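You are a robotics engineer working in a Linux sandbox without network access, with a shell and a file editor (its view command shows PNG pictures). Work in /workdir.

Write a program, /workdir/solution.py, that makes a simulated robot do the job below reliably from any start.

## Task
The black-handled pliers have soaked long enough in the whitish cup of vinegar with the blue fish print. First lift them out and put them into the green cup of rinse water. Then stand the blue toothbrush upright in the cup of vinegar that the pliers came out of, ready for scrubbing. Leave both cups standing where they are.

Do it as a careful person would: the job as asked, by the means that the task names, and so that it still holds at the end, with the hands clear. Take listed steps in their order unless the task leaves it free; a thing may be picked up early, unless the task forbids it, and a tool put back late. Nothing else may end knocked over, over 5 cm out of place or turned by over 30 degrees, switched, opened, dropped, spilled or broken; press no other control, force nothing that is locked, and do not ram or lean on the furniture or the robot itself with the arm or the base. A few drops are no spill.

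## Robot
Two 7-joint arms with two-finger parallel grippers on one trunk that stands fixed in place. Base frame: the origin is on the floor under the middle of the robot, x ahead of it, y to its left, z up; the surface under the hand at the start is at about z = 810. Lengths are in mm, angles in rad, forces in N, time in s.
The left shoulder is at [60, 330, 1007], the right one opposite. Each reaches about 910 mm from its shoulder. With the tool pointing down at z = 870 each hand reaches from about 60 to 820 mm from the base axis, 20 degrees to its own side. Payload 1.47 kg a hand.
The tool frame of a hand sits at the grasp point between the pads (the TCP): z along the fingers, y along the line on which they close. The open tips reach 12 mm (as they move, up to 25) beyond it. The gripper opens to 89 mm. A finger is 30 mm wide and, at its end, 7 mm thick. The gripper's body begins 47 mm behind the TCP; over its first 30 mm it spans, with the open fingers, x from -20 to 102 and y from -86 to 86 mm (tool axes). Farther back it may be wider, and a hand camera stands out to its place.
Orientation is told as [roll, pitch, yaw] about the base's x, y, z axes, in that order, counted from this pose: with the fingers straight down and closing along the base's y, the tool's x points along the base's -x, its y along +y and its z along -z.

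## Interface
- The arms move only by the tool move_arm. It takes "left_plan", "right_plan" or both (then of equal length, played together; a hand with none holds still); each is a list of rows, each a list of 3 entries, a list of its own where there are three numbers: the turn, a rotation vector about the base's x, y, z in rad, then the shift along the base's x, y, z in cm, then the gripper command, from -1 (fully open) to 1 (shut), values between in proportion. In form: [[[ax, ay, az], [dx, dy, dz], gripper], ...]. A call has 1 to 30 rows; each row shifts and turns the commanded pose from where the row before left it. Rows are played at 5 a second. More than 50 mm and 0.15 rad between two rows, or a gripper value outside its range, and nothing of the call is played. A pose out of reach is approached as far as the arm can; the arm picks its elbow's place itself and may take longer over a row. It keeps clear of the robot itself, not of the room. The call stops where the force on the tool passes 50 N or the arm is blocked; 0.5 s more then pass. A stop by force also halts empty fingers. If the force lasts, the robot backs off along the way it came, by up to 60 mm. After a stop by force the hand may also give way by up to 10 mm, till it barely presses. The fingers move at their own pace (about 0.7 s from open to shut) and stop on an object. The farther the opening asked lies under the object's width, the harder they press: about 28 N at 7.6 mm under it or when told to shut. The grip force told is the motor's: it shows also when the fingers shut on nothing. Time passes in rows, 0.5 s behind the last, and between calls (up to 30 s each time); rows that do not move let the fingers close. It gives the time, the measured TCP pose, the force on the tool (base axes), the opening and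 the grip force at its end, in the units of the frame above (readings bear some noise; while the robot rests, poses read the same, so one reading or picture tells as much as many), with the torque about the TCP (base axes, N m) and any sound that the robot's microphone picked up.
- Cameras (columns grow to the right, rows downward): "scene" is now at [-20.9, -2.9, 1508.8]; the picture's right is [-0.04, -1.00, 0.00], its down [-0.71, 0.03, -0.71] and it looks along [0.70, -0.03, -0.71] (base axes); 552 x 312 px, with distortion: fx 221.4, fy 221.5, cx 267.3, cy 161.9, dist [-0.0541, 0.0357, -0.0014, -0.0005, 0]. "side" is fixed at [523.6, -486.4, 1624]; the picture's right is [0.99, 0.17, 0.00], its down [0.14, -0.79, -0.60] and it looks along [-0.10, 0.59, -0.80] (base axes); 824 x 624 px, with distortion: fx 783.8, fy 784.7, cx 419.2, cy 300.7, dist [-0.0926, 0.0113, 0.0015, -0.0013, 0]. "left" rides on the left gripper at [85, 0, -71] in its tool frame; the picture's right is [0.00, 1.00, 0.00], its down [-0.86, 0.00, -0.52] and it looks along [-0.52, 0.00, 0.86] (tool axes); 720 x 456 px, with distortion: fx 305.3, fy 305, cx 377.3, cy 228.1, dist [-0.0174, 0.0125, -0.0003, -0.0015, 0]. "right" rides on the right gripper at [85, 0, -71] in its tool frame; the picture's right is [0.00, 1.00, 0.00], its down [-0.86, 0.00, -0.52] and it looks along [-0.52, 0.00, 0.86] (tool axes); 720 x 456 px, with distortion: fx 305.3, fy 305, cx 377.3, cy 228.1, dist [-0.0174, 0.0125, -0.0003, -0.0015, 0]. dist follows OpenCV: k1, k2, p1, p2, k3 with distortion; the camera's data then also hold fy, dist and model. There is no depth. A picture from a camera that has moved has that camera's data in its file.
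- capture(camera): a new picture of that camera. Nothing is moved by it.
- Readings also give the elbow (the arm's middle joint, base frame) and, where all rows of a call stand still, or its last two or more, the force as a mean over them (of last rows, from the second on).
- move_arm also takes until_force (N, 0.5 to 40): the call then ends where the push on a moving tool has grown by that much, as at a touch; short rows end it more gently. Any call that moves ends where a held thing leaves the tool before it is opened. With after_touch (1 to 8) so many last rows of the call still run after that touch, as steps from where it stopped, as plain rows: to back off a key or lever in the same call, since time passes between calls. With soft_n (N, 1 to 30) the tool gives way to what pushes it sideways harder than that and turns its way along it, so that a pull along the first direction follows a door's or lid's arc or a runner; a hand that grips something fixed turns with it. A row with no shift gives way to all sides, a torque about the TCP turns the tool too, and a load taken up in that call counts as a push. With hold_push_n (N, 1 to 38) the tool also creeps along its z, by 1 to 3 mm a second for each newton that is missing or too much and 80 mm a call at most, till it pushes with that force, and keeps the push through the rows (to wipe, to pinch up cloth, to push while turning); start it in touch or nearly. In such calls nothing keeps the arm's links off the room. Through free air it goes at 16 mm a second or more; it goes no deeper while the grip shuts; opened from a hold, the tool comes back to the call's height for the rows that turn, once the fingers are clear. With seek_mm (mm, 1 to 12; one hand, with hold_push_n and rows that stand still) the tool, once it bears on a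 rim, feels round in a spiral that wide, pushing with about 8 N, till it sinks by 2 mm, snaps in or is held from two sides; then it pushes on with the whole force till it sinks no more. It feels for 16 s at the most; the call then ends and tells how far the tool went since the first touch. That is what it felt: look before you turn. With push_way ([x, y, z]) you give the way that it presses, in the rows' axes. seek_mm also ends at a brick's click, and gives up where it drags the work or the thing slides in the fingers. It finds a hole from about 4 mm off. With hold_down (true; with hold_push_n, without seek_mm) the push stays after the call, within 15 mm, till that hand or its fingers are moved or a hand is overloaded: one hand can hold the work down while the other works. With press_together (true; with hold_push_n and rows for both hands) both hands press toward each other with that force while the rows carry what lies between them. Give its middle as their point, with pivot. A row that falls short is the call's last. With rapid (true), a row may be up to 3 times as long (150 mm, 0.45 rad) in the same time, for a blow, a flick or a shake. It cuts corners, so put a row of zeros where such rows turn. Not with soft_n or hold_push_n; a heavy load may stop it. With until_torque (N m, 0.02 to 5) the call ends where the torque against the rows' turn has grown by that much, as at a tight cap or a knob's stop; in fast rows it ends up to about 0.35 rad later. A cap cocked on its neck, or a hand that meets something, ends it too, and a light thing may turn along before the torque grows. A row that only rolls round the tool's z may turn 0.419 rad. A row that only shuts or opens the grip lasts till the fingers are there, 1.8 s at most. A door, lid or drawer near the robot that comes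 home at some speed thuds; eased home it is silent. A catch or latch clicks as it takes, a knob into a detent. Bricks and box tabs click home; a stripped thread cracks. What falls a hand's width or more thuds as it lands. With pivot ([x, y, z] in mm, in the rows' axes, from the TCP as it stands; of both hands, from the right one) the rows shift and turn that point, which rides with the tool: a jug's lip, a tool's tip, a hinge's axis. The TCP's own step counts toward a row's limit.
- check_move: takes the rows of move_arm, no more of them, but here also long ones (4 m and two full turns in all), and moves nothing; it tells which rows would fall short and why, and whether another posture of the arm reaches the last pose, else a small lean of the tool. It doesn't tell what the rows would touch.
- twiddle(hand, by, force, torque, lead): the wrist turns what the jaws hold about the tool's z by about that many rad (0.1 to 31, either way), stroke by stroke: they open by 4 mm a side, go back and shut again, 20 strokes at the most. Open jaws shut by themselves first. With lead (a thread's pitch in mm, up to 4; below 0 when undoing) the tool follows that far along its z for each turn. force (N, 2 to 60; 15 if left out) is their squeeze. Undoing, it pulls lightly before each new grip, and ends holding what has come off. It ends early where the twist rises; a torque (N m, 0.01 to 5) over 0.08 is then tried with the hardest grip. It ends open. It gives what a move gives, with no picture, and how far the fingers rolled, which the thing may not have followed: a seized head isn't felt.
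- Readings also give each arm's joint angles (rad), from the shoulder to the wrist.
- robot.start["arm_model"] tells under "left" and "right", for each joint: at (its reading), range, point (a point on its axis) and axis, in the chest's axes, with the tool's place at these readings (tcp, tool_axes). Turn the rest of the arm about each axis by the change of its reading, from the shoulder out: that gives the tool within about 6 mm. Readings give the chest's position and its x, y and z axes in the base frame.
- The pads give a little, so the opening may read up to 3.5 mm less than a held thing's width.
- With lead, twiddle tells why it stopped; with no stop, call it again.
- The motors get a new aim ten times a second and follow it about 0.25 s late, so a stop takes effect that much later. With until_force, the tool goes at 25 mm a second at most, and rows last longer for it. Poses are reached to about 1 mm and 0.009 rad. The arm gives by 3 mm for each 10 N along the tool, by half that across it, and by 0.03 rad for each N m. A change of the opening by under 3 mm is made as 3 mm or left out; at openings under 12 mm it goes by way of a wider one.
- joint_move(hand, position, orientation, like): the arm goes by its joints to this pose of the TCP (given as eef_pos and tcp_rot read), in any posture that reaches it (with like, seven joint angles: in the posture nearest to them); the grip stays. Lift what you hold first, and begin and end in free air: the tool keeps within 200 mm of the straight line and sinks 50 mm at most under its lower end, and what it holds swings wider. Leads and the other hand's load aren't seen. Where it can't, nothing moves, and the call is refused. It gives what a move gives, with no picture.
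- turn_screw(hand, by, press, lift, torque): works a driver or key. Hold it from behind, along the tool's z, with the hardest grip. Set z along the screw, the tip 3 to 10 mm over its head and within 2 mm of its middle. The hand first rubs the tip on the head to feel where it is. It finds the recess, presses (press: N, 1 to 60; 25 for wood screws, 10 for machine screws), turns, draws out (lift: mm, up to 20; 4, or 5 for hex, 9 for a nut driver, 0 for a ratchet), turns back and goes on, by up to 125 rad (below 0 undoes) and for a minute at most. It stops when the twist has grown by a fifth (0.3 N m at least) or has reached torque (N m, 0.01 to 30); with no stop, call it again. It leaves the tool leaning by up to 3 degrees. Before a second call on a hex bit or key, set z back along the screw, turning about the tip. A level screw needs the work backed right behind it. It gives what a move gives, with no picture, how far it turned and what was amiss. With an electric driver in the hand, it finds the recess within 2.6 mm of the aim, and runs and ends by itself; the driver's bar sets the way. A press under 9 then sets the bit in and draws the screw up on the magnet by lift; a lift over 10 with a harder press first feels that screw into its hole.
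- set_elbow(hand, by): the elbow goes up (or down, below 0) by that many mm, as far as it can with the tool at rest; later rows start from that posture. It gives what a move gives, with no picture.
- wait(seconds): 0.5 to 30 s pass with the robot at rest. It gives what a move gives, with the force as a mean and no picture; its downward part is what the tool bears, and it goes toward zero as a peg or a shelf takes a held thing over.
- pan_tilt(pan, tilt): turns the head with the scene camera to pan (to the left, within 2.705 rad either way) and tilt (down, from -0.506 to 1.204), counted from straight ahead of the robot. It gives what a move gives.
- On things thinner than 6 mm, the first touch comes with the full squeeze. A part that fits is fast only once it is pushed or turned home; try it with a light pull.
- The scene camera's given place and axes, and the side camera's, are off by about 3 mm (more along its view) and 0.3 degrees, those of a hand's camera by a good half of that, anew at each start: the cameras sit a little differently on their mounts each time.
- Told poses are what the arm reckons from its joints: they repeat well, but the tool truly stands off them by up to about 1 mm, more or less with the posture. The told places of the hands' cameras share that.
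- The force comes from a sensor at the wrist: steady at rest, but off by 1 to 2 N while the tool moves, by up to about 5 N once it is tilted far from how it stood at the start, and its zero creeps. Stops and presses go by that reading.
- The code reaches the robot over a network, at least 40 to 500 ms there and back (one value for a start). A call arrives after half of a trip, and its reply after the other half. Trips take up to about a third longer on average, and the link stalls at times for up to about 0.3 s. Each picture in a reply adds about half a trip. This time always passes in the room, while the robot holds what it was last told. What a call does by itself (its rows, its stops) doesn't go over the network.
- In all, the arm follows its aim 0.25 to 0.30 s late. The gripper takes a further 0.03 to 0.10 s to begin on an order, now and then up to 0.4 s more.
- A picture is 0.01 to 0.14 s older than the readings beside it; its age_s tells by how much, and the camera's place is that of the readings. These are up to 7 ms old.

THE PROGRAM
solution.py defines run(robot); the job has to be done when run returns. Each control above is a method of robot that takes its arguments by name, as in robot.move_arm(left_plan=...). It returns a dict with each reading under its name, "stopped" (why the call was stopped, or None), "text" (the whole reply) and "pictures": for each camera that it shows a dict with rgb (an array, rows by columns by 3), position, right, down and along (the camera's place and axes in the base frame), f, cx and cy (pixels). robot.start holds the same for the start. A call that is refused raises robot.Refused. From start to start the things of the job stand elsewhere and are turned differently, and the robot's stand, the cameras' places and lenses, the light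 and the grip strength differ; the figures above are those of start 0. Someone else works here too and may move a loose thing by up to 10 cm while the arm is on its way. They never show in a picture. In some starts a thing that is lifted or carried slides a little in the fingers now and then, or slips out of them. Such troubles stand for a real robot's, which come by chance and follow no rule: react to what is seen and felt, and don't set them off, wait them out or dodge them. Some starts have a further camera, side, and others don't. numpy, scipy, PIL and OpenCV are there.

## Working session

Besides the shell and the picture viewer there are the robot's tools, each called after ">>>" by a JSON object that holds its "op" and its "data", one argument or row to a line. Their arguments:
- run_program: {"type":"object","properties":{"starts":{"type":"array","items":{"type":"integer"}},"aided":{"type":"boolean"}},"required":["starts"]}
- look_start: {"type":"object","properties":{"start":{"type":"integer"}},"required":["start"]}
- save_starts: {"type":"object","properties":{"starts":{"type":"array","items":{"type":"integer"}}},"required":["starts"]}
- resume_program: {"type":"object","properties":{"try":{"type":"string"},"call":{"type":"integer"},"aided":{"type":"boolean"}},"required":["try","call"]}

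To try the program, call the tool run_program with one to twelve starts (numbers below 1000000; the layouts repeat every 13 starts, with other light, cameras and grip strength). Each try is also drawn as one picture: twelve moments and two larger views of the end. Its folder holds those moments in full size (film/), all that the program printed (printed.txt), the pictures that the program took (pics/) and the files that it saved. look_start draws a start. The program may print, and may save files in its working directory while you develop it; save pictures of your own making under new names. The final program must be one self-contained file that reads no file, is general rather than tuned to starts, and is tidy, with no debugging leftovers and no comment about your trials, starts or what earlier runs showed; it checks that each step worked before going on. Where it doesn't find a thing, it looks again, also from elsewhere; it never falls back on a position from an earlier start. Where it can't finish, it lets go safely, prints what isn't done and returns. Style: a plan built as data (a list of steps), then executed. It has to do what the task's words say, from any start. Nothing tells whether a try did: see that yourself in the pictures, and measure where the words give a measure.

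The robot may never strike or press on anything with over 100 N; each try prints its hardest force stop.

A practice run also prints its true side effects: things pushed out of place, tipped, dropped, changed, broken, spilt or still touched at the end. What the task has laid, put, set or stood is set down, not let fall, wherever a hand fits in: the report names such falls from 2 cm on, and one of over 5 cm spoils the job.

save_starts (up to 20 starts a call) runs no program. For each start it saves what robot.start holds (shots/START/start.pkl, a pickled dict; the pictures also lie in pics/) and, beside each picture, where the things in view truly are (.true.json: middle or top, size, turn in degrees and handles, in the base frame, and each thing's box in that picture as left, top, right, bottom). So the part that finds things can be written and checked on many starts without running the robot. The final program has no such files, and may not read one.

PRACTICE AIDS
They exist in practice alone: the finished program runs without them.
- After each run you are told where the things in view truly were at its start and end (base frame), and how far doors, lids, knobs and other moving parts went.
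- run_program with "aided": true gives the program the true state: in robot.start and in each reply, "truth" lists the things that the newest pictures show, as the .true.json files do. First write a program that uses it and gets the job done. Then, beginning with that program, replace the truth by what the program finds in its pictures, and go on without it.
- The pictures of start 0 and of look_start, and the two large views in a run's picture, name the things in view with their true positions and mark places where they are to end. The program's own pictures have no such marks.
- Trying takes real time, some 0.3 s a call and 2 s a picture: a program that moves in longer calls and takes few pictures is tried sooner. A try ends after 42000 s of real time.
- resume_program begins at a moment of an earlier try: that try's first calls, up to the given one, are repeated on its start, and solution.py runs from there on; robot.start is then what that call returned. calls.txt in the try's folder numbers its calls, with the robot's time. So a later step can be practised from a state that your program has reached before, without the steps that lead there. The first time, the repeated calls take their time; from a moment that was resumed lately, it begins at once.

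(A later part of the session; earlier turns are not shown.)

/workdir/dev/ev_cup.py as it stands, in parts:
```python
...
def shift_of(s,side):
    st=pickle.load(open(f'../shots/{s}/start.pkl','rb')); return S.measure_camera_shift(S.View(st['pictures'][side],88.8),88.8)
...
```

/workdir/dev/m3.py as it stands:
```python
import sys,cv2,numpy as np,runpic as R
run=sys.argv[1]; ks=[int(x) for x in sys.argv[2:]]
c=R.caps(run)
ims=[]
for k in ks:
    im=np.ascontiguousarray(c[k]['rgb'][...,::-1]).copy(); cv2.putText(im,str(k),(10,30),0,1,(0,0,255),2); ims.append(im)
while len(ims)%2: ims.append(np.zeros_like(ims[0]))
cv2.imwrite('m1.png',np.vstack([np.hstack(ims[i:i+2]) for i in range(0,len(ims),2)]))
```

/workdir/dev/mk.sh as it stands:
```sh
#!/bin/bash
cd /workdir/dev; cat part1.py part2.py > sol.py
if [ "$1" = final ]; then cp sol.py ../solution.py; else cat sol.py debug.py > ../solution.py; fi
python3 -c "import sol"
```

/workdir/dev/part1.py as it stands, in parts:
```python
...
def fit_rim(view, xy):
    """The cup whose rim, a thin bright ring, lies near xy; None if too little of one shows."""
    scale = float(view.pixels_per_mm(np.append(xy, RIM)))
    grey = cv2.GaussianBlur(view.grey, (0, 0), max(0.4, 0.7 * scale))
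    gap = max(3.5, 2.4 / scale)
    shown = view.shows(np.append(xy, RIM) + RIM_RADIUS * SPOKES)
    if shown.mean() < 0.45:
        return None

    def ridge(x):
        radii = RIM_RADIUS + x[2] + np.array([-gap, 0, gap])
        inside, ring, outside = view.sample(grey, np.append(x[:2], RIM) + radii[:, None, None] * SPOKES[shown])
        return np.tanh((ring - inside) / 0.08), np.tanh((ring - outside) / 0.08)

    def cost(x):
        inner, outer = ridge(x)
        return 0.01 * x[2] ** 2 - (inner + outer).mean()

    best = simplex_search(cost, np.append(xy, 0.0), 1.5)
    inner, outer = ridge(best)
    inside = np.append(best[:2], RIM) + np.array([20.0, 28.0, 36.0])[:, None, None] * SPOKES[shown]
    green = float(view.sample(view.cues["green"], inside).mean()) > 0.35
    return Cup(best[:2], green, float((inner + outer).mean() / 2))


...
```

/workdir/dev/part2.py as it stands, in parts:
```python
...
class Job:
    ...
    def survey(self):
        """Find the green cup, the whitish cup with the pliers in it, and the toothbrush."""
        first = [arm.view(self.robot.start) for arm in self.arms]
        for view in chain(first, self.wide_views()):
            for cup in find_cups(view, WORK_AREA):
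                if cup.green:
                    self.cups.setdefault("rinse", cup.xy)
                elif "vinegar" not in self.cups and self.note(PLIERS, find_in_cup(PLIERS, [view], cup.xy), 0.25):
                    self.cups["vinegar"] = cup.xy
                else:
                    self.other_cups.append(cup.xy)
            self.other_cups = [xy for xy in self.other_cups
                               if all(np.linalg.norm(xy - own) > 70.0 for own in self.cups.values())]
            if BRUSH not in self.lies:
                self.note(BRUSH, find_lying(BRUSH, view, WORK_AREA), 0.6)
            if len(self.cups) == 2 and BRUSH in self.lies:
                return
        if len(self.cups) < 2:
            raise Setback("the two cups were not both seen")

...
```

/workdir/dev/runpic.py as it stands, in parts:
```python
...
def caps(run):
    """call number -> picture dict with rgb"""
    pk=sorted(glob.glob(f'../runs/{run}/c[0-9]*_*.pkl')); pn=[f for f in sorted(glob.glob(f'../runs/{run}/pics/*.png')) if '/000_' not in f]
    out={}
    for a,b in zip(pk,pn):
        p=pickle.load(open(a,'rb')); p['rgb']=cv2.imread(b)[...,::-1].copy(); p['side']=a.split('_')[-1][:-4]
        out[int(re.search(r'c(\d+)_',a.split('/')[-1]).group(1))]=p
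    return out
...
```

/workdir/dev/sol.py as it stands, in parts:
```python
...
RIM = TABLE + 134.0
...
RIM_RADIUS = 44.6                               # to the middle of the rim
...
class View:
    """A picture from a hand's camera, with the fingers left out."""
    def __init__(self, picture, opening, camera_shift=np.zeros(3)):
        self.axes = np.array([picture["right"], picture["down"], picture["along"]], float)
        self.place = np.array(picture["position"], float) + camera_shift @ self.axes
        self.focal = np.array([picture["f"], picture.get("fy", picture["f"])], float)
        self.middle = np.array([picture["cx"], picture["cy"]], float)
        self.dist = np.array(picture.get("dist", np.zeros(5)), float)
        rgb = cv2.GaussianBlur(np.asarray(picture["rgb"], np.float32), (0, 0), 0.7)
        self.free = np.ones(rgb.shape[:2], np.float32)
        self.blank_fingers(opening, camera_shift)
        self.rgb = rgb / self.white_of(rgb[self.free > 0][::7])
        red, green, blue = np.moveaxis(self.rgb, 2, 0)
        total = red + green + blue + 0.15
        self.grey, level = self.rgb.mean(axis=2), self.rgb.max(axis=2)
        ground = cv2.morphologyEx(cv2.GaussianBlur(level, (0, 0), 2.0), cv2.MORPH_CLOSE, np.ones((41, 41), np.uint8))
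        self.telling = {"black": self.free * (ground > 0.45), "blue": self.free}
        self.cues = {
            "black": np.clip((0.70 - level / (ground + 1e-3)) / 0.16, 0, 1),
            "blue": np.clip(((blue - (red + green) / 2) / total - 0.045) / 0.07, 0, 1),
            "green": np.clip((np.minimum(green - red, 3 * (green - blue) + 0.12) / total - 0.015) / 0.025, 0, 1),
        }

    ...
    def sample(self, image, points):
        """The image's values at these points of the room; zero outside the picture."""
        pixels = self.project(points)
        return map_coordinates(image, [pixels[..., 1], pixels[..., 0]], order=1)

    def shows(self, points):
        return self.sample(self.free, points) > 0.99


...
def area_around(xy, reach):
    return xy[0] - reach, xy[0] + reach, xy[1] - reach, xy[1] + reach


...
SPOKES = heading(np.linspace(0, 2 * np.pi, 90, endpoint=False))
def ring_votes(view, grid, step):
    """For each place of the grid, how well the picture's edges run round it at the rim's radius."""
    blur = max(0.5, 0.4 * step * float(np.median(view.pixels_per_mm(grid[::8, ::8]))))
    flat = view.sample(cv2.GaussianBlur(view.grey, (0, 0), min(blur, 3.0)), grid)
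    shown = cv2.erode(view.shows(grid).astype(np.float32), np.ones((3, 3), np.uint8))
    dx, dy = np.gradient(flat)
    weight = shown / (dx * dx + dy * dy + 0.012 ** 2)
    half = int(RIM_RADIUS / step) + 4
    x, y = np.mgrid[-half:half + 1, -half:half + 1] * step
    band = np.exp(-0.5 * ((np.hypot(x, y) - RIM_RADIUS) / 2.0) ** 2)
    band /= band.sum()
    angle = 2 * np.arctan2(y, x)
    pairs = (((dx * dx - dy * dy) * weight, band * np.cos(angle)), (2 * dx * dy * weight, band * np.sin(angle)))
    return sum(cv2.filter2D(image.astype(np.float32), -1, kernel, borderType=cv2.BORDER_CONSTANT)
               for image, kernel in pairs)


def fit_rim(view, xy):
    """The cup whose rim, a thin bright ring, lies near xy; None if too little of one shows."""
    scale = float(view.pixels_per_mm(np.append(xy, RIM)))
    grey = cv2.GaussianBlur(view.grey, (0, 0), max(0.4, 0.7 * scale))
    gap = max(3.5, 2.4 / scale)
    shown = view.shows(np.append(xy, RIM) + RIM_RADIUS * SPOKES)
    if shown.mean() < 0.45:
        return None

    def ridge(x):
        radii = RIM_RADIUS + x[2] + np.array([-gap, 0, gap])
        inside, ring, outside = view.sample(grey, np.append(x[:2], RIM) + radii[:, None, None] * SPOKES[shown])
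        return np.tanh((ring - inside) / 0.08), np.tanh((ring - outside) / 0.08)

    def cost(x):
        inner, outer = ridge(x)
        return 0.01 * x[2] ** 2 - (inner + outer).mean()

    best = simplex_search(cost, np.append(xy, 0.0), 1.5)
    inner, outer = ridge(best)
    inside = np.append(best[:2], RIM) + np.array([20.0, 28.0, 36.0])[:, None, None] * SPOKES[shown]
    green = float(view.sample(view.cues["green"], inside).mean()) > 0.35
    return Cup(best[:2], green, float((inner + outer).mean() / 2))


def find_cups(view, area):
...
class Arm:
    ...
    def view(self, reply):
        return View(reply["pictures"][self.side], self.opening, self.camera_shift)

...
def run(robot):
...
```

View /workdir/runs/017_start7/film.png

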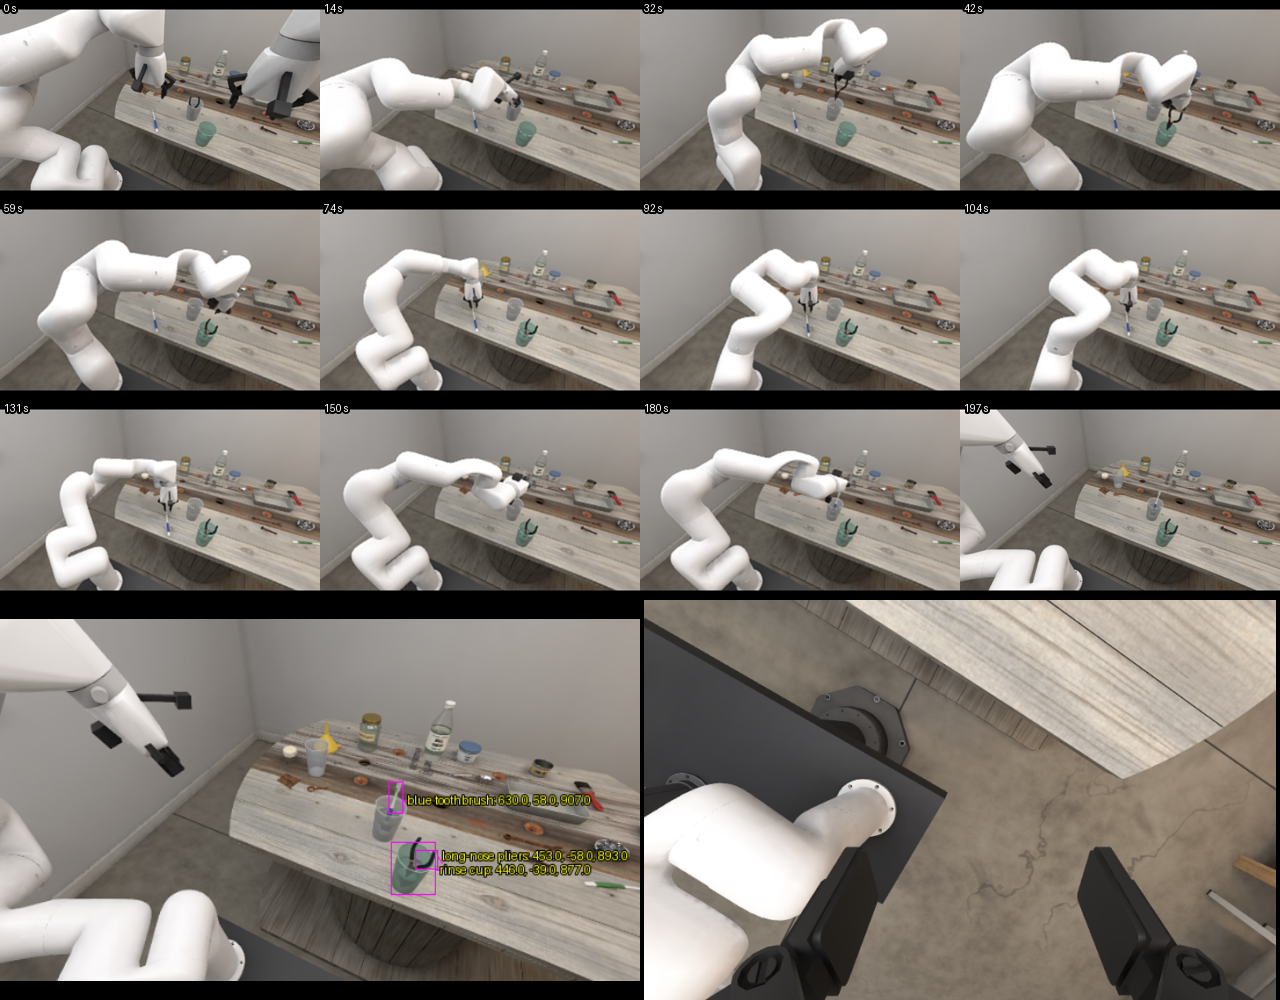

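```bash
cd /workdir/dev; python3 m3.py 017_start7 70 123 126 120; grep -h cups ../runs/017_*/log.txt | grep -o 'G\[[^]]*\][0-9.]*' | sed 's/.*\]//' | sort | tr '\n' ' '; echo; grep -h cups ../runs/017_*/log.txt | grep -o 'W\[[^]]*\][0-9.]*' | sed 's/.*\]//' | sort | tr '\n' ' '
```

```text
0.43 0.44 0.47 0.47 0.47 0.49 0.54 0.55 0.56 0.57 0.58 0.60 0.61 0.62 0.64 0.66 0.67 0.67 0.67 0.68 0.70 0.70 0.70 0.70 0.70 0.70 0.70 0.71 0.71 0.71 0.71 0.72 0.74 0.74 0.77 0.77 0.78 0.80 0.80 0.81 0.85 0.87 0.93 
0.52 0.52 0.62 0.67 0.67 0.68 0.69 0.69 0.71 0.73 0.74 0.74 0.75 0.75 0.75 0.76 0.77 0.77 0.77 0.77 0.77 0.78 0.78 0.80 0.80 0.80 0.82 0.83 0.84 0.84 0.84 0.85 0.86 0.87 0.87 0.87 0.88 0.88 0.89 0.90 0.90 0.90 0.90 0.90 0.91 0.91 0.91 0.91 0.91 0.92 0.92 0.93 0.93 0.93 0.94 0.95 0.95 0.96 0.97 0.97 0.97 0.98 1.00 
```

View /workdir/dev/m1.png

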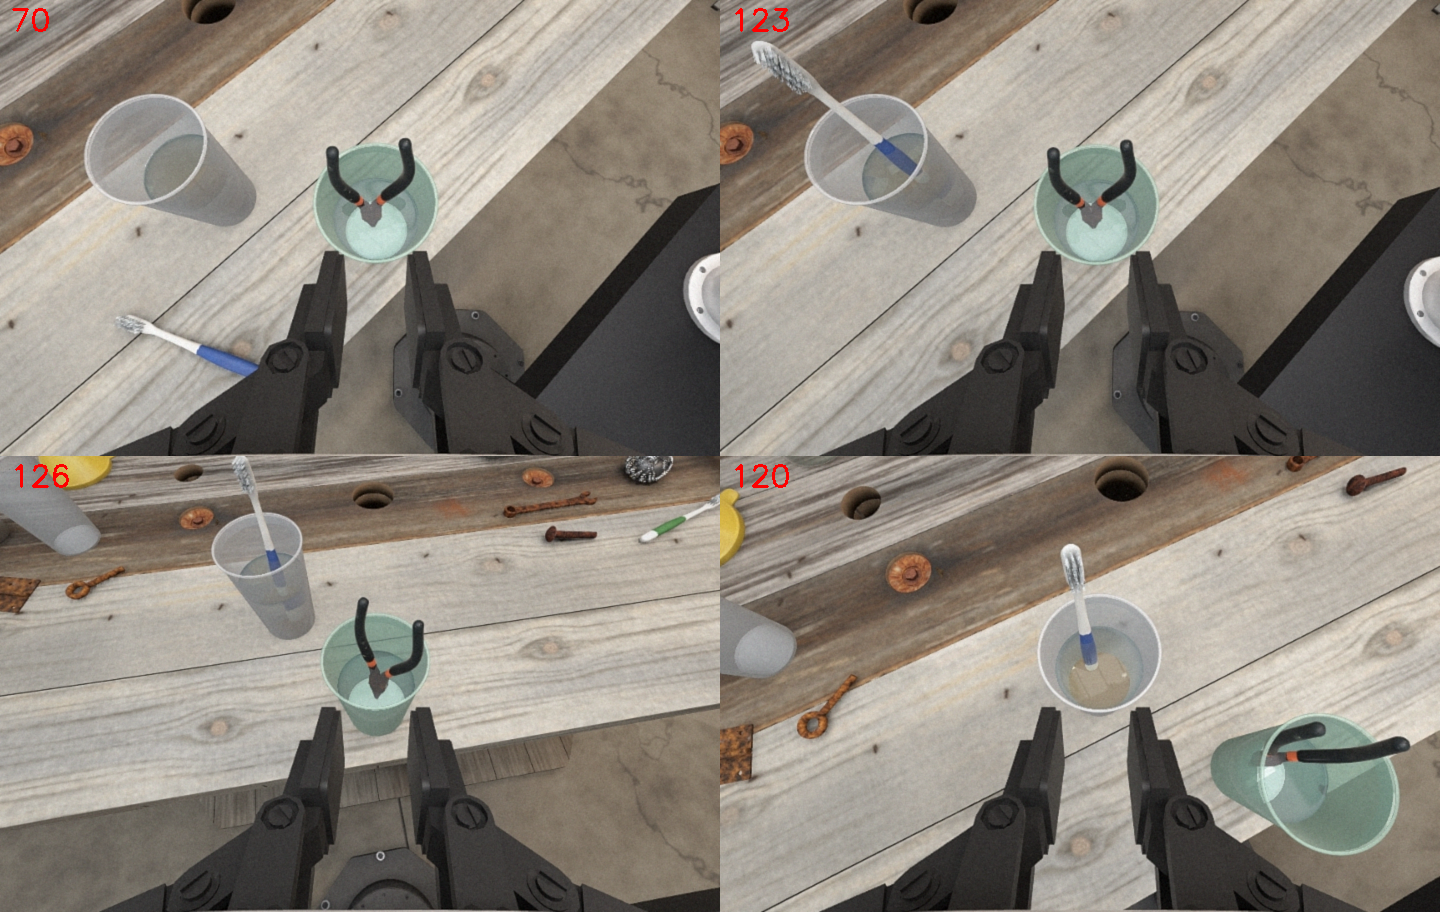

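```bash
cd /workdir/dev; python3 - <<'E'
def rep(a,b):
    global s
    assert s.count(a)==1,(s.count(a),a)
    s=s.replace(a,b)
s=open('part1.py').read()
rep('''        ground = cv2''','''        self.tone = self.grey + 1.5 * np.maximum(green - red, 0.0)      # both cups' rims are bright in this
        ground = cv2''')
rep('''flat = view.sample(cv2.GaussianBlur(view.grey,''','''flat = view.sample(cv2.GaussianBlur(view.tone,''')
rep('''    grey = cv2.GaussianBlur(view.grey, (0, 0), max(0.4, 0.7 * scale))''','''    tone = cv2.GaussianBlur(view.tone, (0, 0), max(0.4, 0.7 * scale))''')
rep('''view.sample(grey, np.append(x[:2], RIM)''','''view.sample(tone, np.append(x[:2], RIM)''')
open('part1.py','w').write(s)
E
./mk.sh; cat > ev_rim.py <<'E'
import sys,cv2,numpy as np,runpic as R, sol as S, pickle,glob,time
from sol import *
from ev_cup import shift_of
from multiprocessing import Pool
np.set_printoptions(precision=1,suppress=True)
def one(run):
    out=[]; s=run.split('start')[1]; c=R.caps(run); sh={k:shift_of(s,k) for k in ('left','right')}; last={}
    for k,p in c.items():
        for x in p['truth'] or []:
            if x['name']=='rinse cup': last['G']=np.array(x['centre'][:2])
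            if x['name'] in('fish print cup','soak cup'): last['W']=np.array(x['centre'][:2])
        v=S.View(p,p['opening'],sh[p['side']])
        for n,xy in last.items():
            vis=v.shows(np.append(xy,RIM)+RIM_RADIUS*SPOKES).mean()
            if vis<0.3: continue
            cups=S.find_cups(v,S.area_around(xy,130)); near=[c for c in cups if np.linalg.norm(c.xy-xy)<40]
            d=np.linalg.norm(v.place-np.append(xy,RIM))
            if near: out.append((run,k,n,vis,d,near[0].score,*(near[0].xy-xy),near[0].green==(n=='G')))
            else: out.append((run,k,n,vis,d,0,0,0,True))
            for q in cups:
                if all(np.linalg.norm(q.xy-o)>40 for o in last.values()) and len(last)==2: print('extra',run,k,q)
    return out
if __name__=='__main__':
    runs=sorted(r.split('/')[-1] for pat in sys.argv[1:] for r in glob.glob('../runs/'+pat))
    with Pool(2) as P: A=sum(P.map(one,runs),[])
    for n in 'GW':
        a=[x for x in A if x[2]==n and x[5]>0]; e=np.array([np.hypot(x[6],x[7]) for x in a]); sc=np.array([x[5] for x in a])
        print(n,len(a),'err pct',np.percentile(e,[50,90,99,100]),'score',np.percentile(sc,[0,5,25,50])*100)
    for x in A:
        if (x[5]==0 and x[3]>0.5) or np.hypot(x[6],x[7])>4.5 or not x[8] or 0<x[5]<0.55: print(x[:3],'vis %.2f d %.0f s %.2f err %.1f %.1f'%x[3:8],x[8])
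E
python3 ev_rim.py '017_*' '013_start[234]'
```

```text
multiprocessing.pool.RemoteTraceback: 
"""
Traceback (most recent call last):
  File "/workdir/dev/ev_rim.py", line 11, in one
    if x['name'] in('fish print cup','soak cup'): last['W']=np.array(x['centre'][:2])
                                                                     ~^^^^^^^^^^
KeyError: 'centre'
"""

The above exception was the direct cause of the following exception:

Traceback (most recent call last):
  File "/workdir/dev/ev_rim.py", line 25, in <module>
    with Pool(2) as P: A=sum(P.map(one,runs),[])
                             ~~~~~^^^^^^^^^^
KeyError: 'centre'
```

```bash
cd /workdir/dev; sed -i "s/last\['W'\]=np.array(x\['centre'\]\[:2\])/last['W']=np.array(x.get('centre',x.get('top'))[:2])/" ev_rim.py; python3 ev_rim.py '017_*' '013_start[234]'
```

```text
G 115 err pct [1.5 3.2 5.4 5.9] score [58.7 65.9 74.6 80.2]
W 132 err pct [1.7 3.5 5.  5.5] score [46.7 70.5 86.6 92.7]
('013_start2', 24, 'W') vis 1.00 d 723 s 0.54 err -0.8 0.8 True
('013_start3', 13, 'G') vis 0.50 d 288 s 0.79 err 5.1 2.3 True
('013_start3', 28, 'W') vis 1.00 d 683 s 0.77 err -4.0 3.2 True
('013_start3', 65, 'W') vis 1.00 d 517 s 0.89 err -4.6 0.2 True
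('013_start3', 68, 'W') vis 1.00 d 518 s 0.87 err -4.5 0.0 True
('013_start4', 22, 'G') vis 0.62 d 244 s 0.71 err 0.9 0.4 False
('017_start1', 20, 'G') vis 0.42 d 301 s 0.82 err 0.1 -0.8 False
('017_start1', 24, 'W') vis 1.00 d 906 s 0.00 err 0.0 0.0 True
('017_start1', 26, 'G') vis 0.57 d 243 s 0.88 err -0.5 -0.5 False
('017_start1', 27, 'W') vis 1.00 d 906 s 0.47 err -5.5 0.4 True
('017_start5', 20, 'G') vis 0.43 d 295 s 0.85 err -1.4 0.6 False
('017_start5', 67, 'G') vis 0.76 d 237 s 0.00 err 0.0 0.0 True
('017_start5', 80, 'G') vis 1.00 d 302 s 0.84 err -4.3 4.0 True
('017_start7', 76, 'W') vis 1.00 d 451 s 0.86 err 1.9 -4.4 True
```

```bash
cd /workdir/dev; python3 - <<'E'
def rep(a,b):
    global s
    assert s.count(a)==1,(s.count(a),a)
    s=s.replace(a,b)
s=open('part1.py').read()
rep('''    inside = np.append(best[:2], RIM) + np.array([20.0, 28.0, 36.0])[:, None, None] * SPOKES[shown]
    green = float(view.sample(view.cues["green"], inside).mean()) > 0.35
''','''    brim = np.append(best[:2], RIM) + (RIM_RADIUS - np.array([0.0, 3.0, 6.0]))[:, None, None] * SPOKES[shown]
    green = float(view.sample(view.cues["green"], brim).mean())
''')
open('part1.py','w').write(s)
s=open('ev_rim.py').read()
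rep("near[0].green==(n=='G')","near[0].green")
rep("    for x in A:\n","    for n in 'GW': print(n,np.percentile([x[8] for x in A if x[2]==n and x[5]>0],[0,2,10,50,90,98,100])*100)\n    for x in A[:0]:\n")
open('ev_rim2.py','w').write(s)
E
./mk.sh; python3 ev_rim2.py '017_*' '013_start[234]' '012_start6'; cat test1.py | head -50
```

```text
G 123 err pct [1.5 3.2 5.3 5.9] score [58.7 66.1 74.8 82.9]
W 149 err pct [1.6 3.4 5.  5.5] score [46.7 72.3 86.5 92.8]
G [63.3 64.  71.9 84.5 93.2 97.  98.9]
W [0.  0.  0.  0.2 1.9 3.6 4.9]
import pickle,json,glob,sys,time
from part1 import *
def truth(s):
    th={}
    for f in glob.glob(f'../shots/{s}/pics/*.true.json')+glob.glob(f'../shots/{s%13}/pics/*.true.json'):
        for t in json.load(open(f))['things']: th[t['name']]=t
    return th
np.set_printoptions(precision=1,suppress=True)
for s in range(int(sys.argv[1]),int(sys.argv[2])):
    d=pickle.load(open(f'../shots/{s}/start.pkl','rb')); th=truth(s)
    vin=np.array(th['long-nose pliers']['centre'][:2])+[-11,6]; gr=np.array(th['rinse cup']['centre'][:2])
    tb=th['blue toothbrush']
    for h in('left','right'):
        t0=time.time(); v=View(d['pictures'][h],d[h+'_width']); cups=find_cups(v,WORK_AREA); o=''
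        for c in cups:
            if np.linalg.norm(c.xy-vin)<15:
                l=find_in_cup(PLIERS,[v],c.xy)
                o+=f' V{"!!" if c.green else ""}{np.linalg.norm(c.xy-vin):.0f}/{c.score:.2f} P{l.score:.2f},{np.linalg.norm(l.at(150)-np.append(vin+30*heading(25*DEG)[:2],953)):.0f}'
            elif np.linalg.norm(c.xy-gr)<15: o+=f' G{"" if c.green else "!!"}{np.linalg.norm(c.xy-gr):.0f}/{c.score:.2f}'
            else: o+=f' X{"g" if c.green else ""}{c.xy.round()}/{c.score:.2f} P{find_in_cup(PLIERS,[v],c.xy).score:.2f}'
        b=find_lying(BRUSH,v,WORK_AREA); f=nudged(b,60,np.zeros(3),[0,0,np.pi])
        o+=f' | B{b.score:.2f} e{np.linalg.norm(b.at(95)[:2]-tb["centre"][:2]):.0f} a{wrap(azimuth(b.along)-tb["yaw"]*DEG)/DEG:.0f} n{neck_contrast(v,b):.2f}/{neck_contrast(v,f):.2f}'
        p=find_lying(PLIERS,v,WORK_AREA)
        print(s,h[0],o,f'| LP{p.score:.2f} {time.time()-t0:.1f}s')
```

```bash
cd /workdir/dev; grep -n 'green = float' part1.py; sed -i 's|green = float(view.sample(view.cues\["green"\], brim).mean())$|green = float(view.sample(view.cues["green"], brim).mean()) > 0.35|' part1.py; grep -n 'green = float' part1.py; ./mk.sh; sed -i 's/nudged(b,60,/nudged(b,b.at(60),/' test1.py; (python3 test1.py 0 13 > t1a.txt &  python3 test1.py 13 26 > t1b.txt; wait); cat t1a.txt t1b.txt | cut -c1-190
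```

```text
277:    green = float(view.sample(view.cues["green"], brim).mean())
277:    green = float(view.sample(view.cues["green"], brim).mean()) > 0.35
0 l  G4/0.78 V6/0.73 P0.73,5 | B0.87 e2 a0 n0.15/-0.01 | LP0.53 2.3s
0 r  G6/0.83 V10/0.81 P0.71,19 X[823. 481.]/0.66 P0.00 | B0.86 e6 a-0 n0.32/-0.02 | LP0.44 2.8s
1 l  G2/0.80 V2/0.77 P0.63,4 X[949. 416.]/0.53 P0.00 | B0.90 e1 a0 n0.27/0.02 | LP0.45 2.9s
1 r  G2/0.72 | B0.89 e4 a1 n0.25/0.00 | LP0.39 1.3s
2 l  G2/0.92 V2/0.78 P0.70,6 | B0.87 e3 a-0 n0.35/-0.02 | LP0.41 2.1s
2 r  G4/0.81 X[841. 521.]/0.65 P0.00 | B0.79 e5 a-0 n0.36/-0.03 | LP0.51 2.5s
3 l  V5/0.65 P0.60,10 | B0.84 e4 a0 n0.37/-0.02 | LP0.41 2.0s
3 r  G7/0.89 X[887. 496.]/0.74 P0.00 | B0.80 e3 a-1 n0.39/-0.01 | LP0.36 2.0s
4 l  G2/0.86 V2/0.77 P0.64,4 X[899. 452.]/0.56 P0.00 | B0.83 e6 a-0 n0.20/0.03 | LP0.41 2.7s
4 r  G4/0.90 X[907. 465.]/0.65 P0.00 | B0.86 e2 a0 n0.27/0.01 | LP0.40 2.2s
5 l  V7/0.78 P0.62,9 G5/0.76 X[910. 497.]/0.58 P0.00 | B0.85 e3 a-0 n0.29/-0.00 | LP0.36 2.8s
5 r  G5/0.67 | B0.86 e4 a-1 n0.28/0.00 | LP0.00 1.1s
6 l  V5/0.68 P0.63,5 | B0.89 e2 a0 n0.27/0.01 | LP0.40 2.2s
6 r  G4/0.90 | B0.88 e6 a1 n0.29/0.01 | LP0.39 1.3s
7 l  G7/0.88 V9/0.75 P0.57,27 X[808. 394.]/0.60 P0.00 | B0.84 e4 a1 n0.40/-0.02 | LP0.55 3.1s
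7 r  V4/0.80 P0.71,10 G2/0.79 | B0.76 e3 a0 n0.37/-0.01 | LP0.45 2.0s
8 l  G4/0.86 V4/0.63 P0.57,8 | B0.85 e5 a1 n0.33/-0.01 | LP0.45 2.3s
8 r  G2/0.83 V3/0.78 P0.65,13 | B0.79 e1 a0 n0.34/-0.03 | LP0.52 1.9s
9 l  V4/0.70 P0.61,7 X[964. 445.]/0.51 P0.00 | B0.85 e3 a0 n0.29/-0.00 | LP0.39 2.9s
9 r  G4/0.86 | B0.79 e6 a-0 n0.33/-0.01 | LP0.46 1.5s
10 l  G2/0.81 V1/0.68 P0.68,8 | B0.85 e3 a0 n0.26/0.00 | LP0.40 2.4s
10 r  G1/0.79 | B0.87 e1 a1 n0.26/-0.01 | LP0.55 1.4s
11 l  G8/0.80 V9/0.69 P0.63,7 | B0.85 e4 a-0 n0.37/-0.02 | LP0.45 2.1s
11 r  G3/0.82 X[866. 504.]/0.60 P0.01 | B0.75 e7 a-0 n0.27/0.00 | LP0.44 2.2s
12 l  G5/0.84 V7/0.79 P0.66,10 | B0.85 e7 a0 n0.33/0.05 | LP0.39 2.4s
12 r  G11/0.85 | B0.88 e5 a0 n0.27/0.05 | LP0.39 1.5s
13 l  V4/0.76 P0.67,3 G2/0.72 | B0.87 e1 a1 n0.23/0.01 | LP0.44 2.3s
13 r  G1/0.73 V1/0.57 P0.69,4 X[830. 503.]/0.54 P0.00 | B0.86 e3 a-0 n0.11/0.00 | LP0.40 2.9s
14 l  G6/0.81 V5/0.62 P0.57,13 | B0.88 e3 a0 n0.26/0.00 | LP0.43 2.0s
14 r  G2/0.79 | B0.88 e6 a1 n0.30/0.02 | LP0.00 1.0s
15 l  G4/0.92 V4/0.80 P0.68,8 | B0.87 e3 a0 n0.31/-0.01 | LP0.42 2.4s
15 r  G4/0.81 X[843. 539.]/0.67 P0.00 | B0.81 e4 a0 n0.33/-0.02 | LP0.55 2.1s
16 l  G4/0.83 V3/0.73 P0.65,5 X[904. 502.]/0.53 P0.00 | B0.84 e3 a-0 n0.40/-0.01 | LP0.40 3.3s
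16 r  G4/0.92 X[893. 501.]/0.68 P0.00 | B0.80 e1 a-1 n0.39/-0.02 | LP0.42 2.0s
17 l  G7/0.89 V10/0.74 P0.63,6 | B0.83 e6 a-0 n0.37/0.02 | LP0.41 2.1s
17 r  G1/0.86 | B0.87 e1 a0 n0.36/0.00 | LP0.34 1.3s
18 l  V5/0.73 P0.62,5 G6/0.64 | B0.85 e2 a-1 n0.36/-0.01 | LP0.42 2.2s
18 r  G5/0.78 | B0.85 e1 a-1 n0.32/-0.00 | LP0.35 1.3s
19 l  V3/0.72 P0.62,5 | B0.89 e4 a0 n0.29/0.00 | LP0.39 2.2s
19 r  G4/0.89 | B0.88 e1 a1 n0.32/0.02 | LP0.53 1.6s
20 l  G3/0.92 V5/0.72 P0.58,3 X[816. 398.]/0.70 P0.00 | B0.84 e1 a0 n0.31/-0.03 | LP0.45 2.8s
20 r  V4/0.82 P0.77,8 G3/0.78 X[815. 391.]/0.68 P0.00 | B0.74 e5 a0 n0.33/-0.00 | LP0.46 2.8s
21 l  G3/0.88 V8/0.73 P0.62,10 X[936. 394.]/0.55 P0.00 | B0.86 e1 a1 n0.35/-0.01 | LP0.47 2.9s
21 r  G2/0.81 V1/0.70 P0.60,15 | B0.80 e5 a0 n0.21/-0.02 | LP0.51 2.0s
22 l  V3/0.79 P0.64,5 | B0.85 e5 a0 n0.26/-0.00 | LP0.41 2.0s
22 r  G2/0.84 | B0.78 e4 a0 n0.30/-0.01 | LP0.52 1.4s
23 l  G2/0.91 V5/0.77 P0.66,8 | B0.85 e2 a0 n0.28/0.00 | LP0.41 2.5s
23 r  G2/0.84 | B0.85 e3 a1 n0.27/-0.02 | LP0.47 1.7s
24 l  G3/0.85 V3/0.81 P0.62,5 | B0.85 e3 a-0 n0.44/-0.01 | LP0.44 2.3s
24 r  G1/0.85 | B0.74 e8 a0 n0.37/0.01 | LP0.00 1.0s
25 l  G8/0.73 V8/0.64 P0.64,9 | B0.87 e3 a0 n0.33/0.06 | LP0.40 2.3s
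25 r  G2/0.73 | B0.88 e2 a1 n0.27/0.05 | LP0.00 1.1s
```

```bash
cd /workdir/dev; sed -i 's/find_in_cup(PLIERS, \[view\], cup.xy), 0.25)/find_in_cup(PLIERS, [view], cup.xy), 0.45)/' part2.py; ./mk.sh
```

```text
(no output)
```

>>> {"op": "run_program", "data": {
  "starts": [8,9,10,11,12,13,16,17,19],
  "aided": true
}}

```text
start 8: the program ran to its end; ended at 147 s after 83 calls; force stops 0; side effects: none; picture: runs/018_start8/film.png
truly, at the start (base frame, mm): long-nose pliers middle [737.0, 54.0, 889.0], turned -155.0 degrees; rinse cup middle [458.0, -20.0, 877.0], turned -56.0 degrees; blue toothbrush middle [471.0, 135.0, 818.0], turned 23.0 degrees; soak cup top [726.0, 60.0, 814.0], turned -90.0 degrees
truly, at the end (base frame, mm): long-nose pliers middle [472.0, -32.0, 892.0], turned 145.0 degrees; rinse cup middle [458.0, -20.0, 877.0], turned -56.0 degrees; blue toothbrush middle [754.0, 59.0, 907.0], turned 1.0 degrees; soak cup top [726.0, 60.0, 814.0], turned -90.0 degrees
truly, parts that move: pliers handle turns from 0 (shut) to 42 (open) degrees: -0 at the start, -0 to 0.3 on the way, 0.3 at the end
grasp the toothbrush: the toothbrush did not show under the hand
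The pliers are in the rinse cup and the toothbrush stands in the vinegar cup.

start 9: the program ran to its end; ended at 160 s after 85 calls; force stops 0; side effects: none; picture: runs/018_start9/film.png
truly, at the start (base frame, mm): long-nose pliers middle [759.0, 104.0, 889.0], turned -155.0 degrees; rinse cup middle [674.0, -112.0, 877.0], turned -38.0 degrees; blue toothbrush middle [599.0, 236.0, 818.0], turned 20.0 degrees; soak cup top [748.0, 110.0, 814.0], turned -90.0 degrees
truly, at the end (base frame, mm): long-nose pliers middle [690.0, -124.0, 893.0], turned -175.0 degrees; rinse cup middle [674.0, -112.0, 877.0], turned -38.0 degrees; blue toothbrush middle [776.0, 107.0, 907.0], turned -8.0 degrees; soak cup top [748.0, 110.0, 814.0], turned -90.0 degrees
truly, parts that move: pliers handle turns from 0 (shut) to 42 (open) degrees: -0 at the start, -0 to 0.3 on the way, 0.2 at the end
The pliers are in the rinse cup and the toothbrush stands in the vinegar cup.

start 10: the program ran to its end; ended at 225 s after 127 calls; force stops 0; side effects: none; picture: runs/018_start10/film.png
truly, at the start (base frame, mm): long-nose pliers middle [709.0, 154.0, 889.0], turned -155.0 degrees; rinse cup middle [498.0, 37.0, 877.0], turned -95.0 degrees; blue toothbrush middle [372.0, 65.0, 818.0], turned -82.0 degrees; soak cup top [698.0, 160.0, 814.0], turned -90.0 degrees
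truly, at the end (base frame, mm): long-nose pliers middle [514.0, 24.0, 893.0], turned -179.0 degrees; rinse cup middle [498.0, 37.0, 877.0], turned -95.0 degrees; blue toothbrush middle [384.0, 115.0, 818.0], turned -82.0 degrees; soak cup top [698.0, 160.0, 814.0], turned -90.0 degrees
truly, parts that move: pliers handle turns from 0 (shut) to 42 (open) degrees: -0 at the start, -0 to 0.2 on the way, 0.2 at the end
grasp the toothbrush: the toothbrush did not show under the hand
lift the toothbrush: the left arm was stopped: stopped in row 3 (left hand): the held thing left the tool; the commanded pose is now the measured one
carry the toothbrush over the vinegar cup: the vinegar cup is out of reach with the toothbrush
carry the toothbrush over the vinegar cup: the vinegar cup is out of reach with the toothbrush
carry the toothbrush over the vinegar cup: the vinegar cup is out of reach with the toothbrush
lift the toothbrush: the left arm was stopped: stopped in row 3 (left hand): the held thing left the tool; the commanded pose is now the measured one
reach over the toothbrush: no grasp of the toothbrush is in reach
reach over the toothbrush: no grasp of the toothbrush is in reach
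Not done: reach over the toothbrush; grasp the toothbrush; lift the toothbrush; carry the toothbrush over the vinegar cup; lower the toothbrush into the vinegar cup; let go of the toothbrush; check the toothbrush in the vinegar cup; check the pliers once more; take the hands clear

start 11: the program ran to its end; ended at 180 s after 88 calls; force stops 0; side effects: none; picture: runs/018_start11/film.png
truly, at the start (base frame, mm): long-nose pliers middle [659.0, 154.0, 889.0], turned -155.0 degrees; rinse cup middle [518.0, -86.0, 877.0], turned 87.0 degrees; blue toothbrush middle [477.0, 289.0, 818.0], turned 52.0 degrees
truly, at the end (base frame, mm): long-nose pliers middle [525.0, -107.0, 893.0], turned 155.0 degrees; rinse cup middle [518.0, -87.0, 877.0], turned 88.0 degrees; blue toothbrush middle [677.0, 160.0, 907.0], turned -5.0 degrees; soak cup top [648.0, 160.0, 814.0], turned -90.0 degrees
truly, parts that move: pliers handle turns from 0 (shut) to 42 (open) degrees: -0 at the start, -0 to 0.3 on the way, 0.3 at the end
grasp the toothbrush: the place of the toothbrush has changed
The pliers are in the rinse cup and the toothbrush stands in the vinegar cup.

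start 12: the program ran to its end; ended at 173 s after 86 calls; force stops 0; side effects: none; picture: runs/018_start12/film.png
truly, at the start (base frame, mm): long-nose pliers middle [726.0, 104.0, 889.0], turned -155.0 degrees; rinse cup middle [660.0, -174.0, 877.0], turned -153.0 degrees; blue toothbrush middle [434.0, -113.0, 818.0], turned 102.0 degrees; soak cup top [715.0, 110.0, 814.0], turned -90.0 degrees
truly, at the end (base frame, mm): long-nose pliers middle [671.0, -192.0, 893.0], turned 172.0 degrees; rinse cup middle [660.0, -174.0, 877.0], turned -153.0 degrees; blue toothbrush middle [744.0, 113.0, 907.0], turned 5.0 degrees; soak cup top [715.0, 110.0, 814.0], turned -90.0 degrees
truly, parts that move: pliers handle turns from 0 (shut) to 42 (open) degrees: -0 at the start, -0 to 0.3 on the way, 0.3 at the end
The pliers are in the rinse cup and the toothbrush stands in the vinegar cup.

start 13: the program ran to its end; ended at 109 s after 75 calls; force stops 0; side effects: none; picture: runs/018_start13/film.png
truly, at the start (base frame, mm): long-nose pliers middle [622.0, 154.0, 889.0], turned -155.0 degrees; rinse cup middle [567.0, -144.0, 877.0], turned 76.0 degrees; blue toothbrush middle [448.0, -2.0, 818.0], turned 13.0 degrees; soak cup top [611.0, 160.0, 814.0], turned -90.0 degrees; pliers handle middle [613.0, 178.0, 893.0], turned to -0.0 degrees (shut 0.0, open 42.0); fish print cup middle [611.0, 160.0, 877.0], turned -90.0 degrees
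truly, at the end (base frame, mm): long-nose pliers middle [574.0, -164.0, 893.0], turned 155.0 degrees; rinse cup middle [567.0, -144.0, 877.0], turned 77.0 degrees; blue toothbrush middle [492.0, 64.0, 818.0], turned 18.0 degrees
truly, parts that move: pliers handle turns from 0 (shut) to 42 (open) degrees: -0 at the start, -0 to 0.2 on the way, 0.2 at the end
grasp the toothbrush: the place of the toothbrush has changed
reach over the toothbrush: no grasp of the toothbrush is in reach
reach over the toothbrush: no grasp of the toothbrush is in reach
reach over the toothbrush: no grasp of the toothbrush is in reach
reach over the toothbrush: no grasp of the toothbrush is in reach
reach over the toothbrush: no grasp of the toothbrush is in reach
reach over the toothbrush: no grasp of the toothbrush is in reach
reach over the toothbrush: no grasp of the toothbrush is in reach
Not done: reach over the toothbrush; grasp the toothbrush; lift the toothbrush; carry the toothbrush over the vinegar cup; lower the toothbrush into the vinegar cup; let go of the toothbrush; check the toothbrush in the vinegar cup; check the pliers once more; take the hands clear

start 16: the program ran to its end; ended at 151 s after 78 calls; force stops 0; side effects: none; picture: runs/018_start16/film.png
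truly, at the start (base frame, mm): long-nose pliers middle [691.0, 158.0, 889.0], turned -155.0 degrees; rinse cup middle [636.0, -36.0, 877.0], turned 148.0 degrees; blue toothbrush middle [513.0, 250.0, 818.0], turned 7.0 degrees; soak cup top [680.0, 164.0, 814.0], turned -90.0 degrees; pliers handle middle [682.0, 182.0, 893.0], turned to -0.0 degrees (shut 0.0, open 42.0); fish print cup middle [680.0, 164.0, 877.0], turned -90.0 degrees
truly, at the end (base frame, mm): long-nose pliers middle [651.0, -50.0, 893.0], turned -176.0 degrees; rinse cup middle [636.0, -36.0, 877.0], turned 148.0 degrees; blue toothbrush middle [710.0, 164.0, 908.0], turned 3.0 degrees
truly, parts that move: pliers handle turns from 0 (shut) to 42 (open) degrees: -0 at the start, -0 to 0.5 on the way, 0 at the end
The pliers are in the rinse cup and the toothbrush stands in the vinegar cup.

start 17: the program ran to its end; ended at 144 s after 79 calls; force stops 0; side effects: none; picture: runs/018_start17/film.png
truly, at the start (base frame, mm): long-nose pliers middle [691.0, 110.0, 889.0], turned -155.0 degrees; rinse cup middle [504.0, 102.0, 877.0], turned -46.0 degrees; blue toothbrush middle [432.0, -109.0, 818.0], turned 110.0 degrees; soak cup top [680.0, 116.0, 814.0], turned -90.0 degrees; pliers handle middle [682.0, 134.0, 893.0], turned to -0.0 degrees (shut 0.0, open 42.0)
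truly, at the end (base frame, mm): long-nose pliers middle [525.0, 100.0, 893.0], turned -132.0 degrees; rinse cup middle [504.0, 102.0, 877.0], turned -46.0 degrees; blue toothbrush middle [697.0, 139.0, 907.0], turned 50.0 degrees
truly, parts that move: pliers handle turns from 0 (shut) to 42 (open) degrees: -0 at the start, -0 to 0.3 on the way, 0 at the end
The pliers are in the rinse cup and the toothbrush stands in the vinegar cup.

start 19: the program ran to its end; ended at 181 s after 106 calls; force stops 0; side effects: none; picture: runs/018_start19/film.png
truly, at the start (base frame, mm): long-nose pliers middle [691.0, 73.0, 889.0], turned -155.0 degrees; rinse cup middle [619.0, -99.0, 877.0], turned -88.0 degrees; blue toothbrush middle [598.0, 238.0, 818.0], turned -107.0 degrees; pliers handle middle [682.0, 97.0, 893.0], turned to -0.0 degrees (shut 0.0, open 42.0); fish print cup middle [680.0, 79.0, 877.0], turned -90.0 degrees
truly, at the end (base frame, mm): long-nose pliers middle [632.0, -116.0, 893.0], turned 175.0 degrees; rinse cup middle [619.0, -99.0, 877.0], turned -88.0 degrees; blue toothbrush middle [706.0, 83.0, 907.0], turned 11.0 degrees
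truly, parts that move: pliers handle turns from 0 (shut) to 42 (open) degrees: -0 at the start, -0 to 0.2 on the way, 0.2 at the end
carry the toothbrush over the vinegar cup: the left arm was stopped: stopped in row 5 (left hand): the held thing left the tool; the commanded pose is now the measured one
The pliers are in the rinse cup and the toothbrush stands in the vinegar cup.
```

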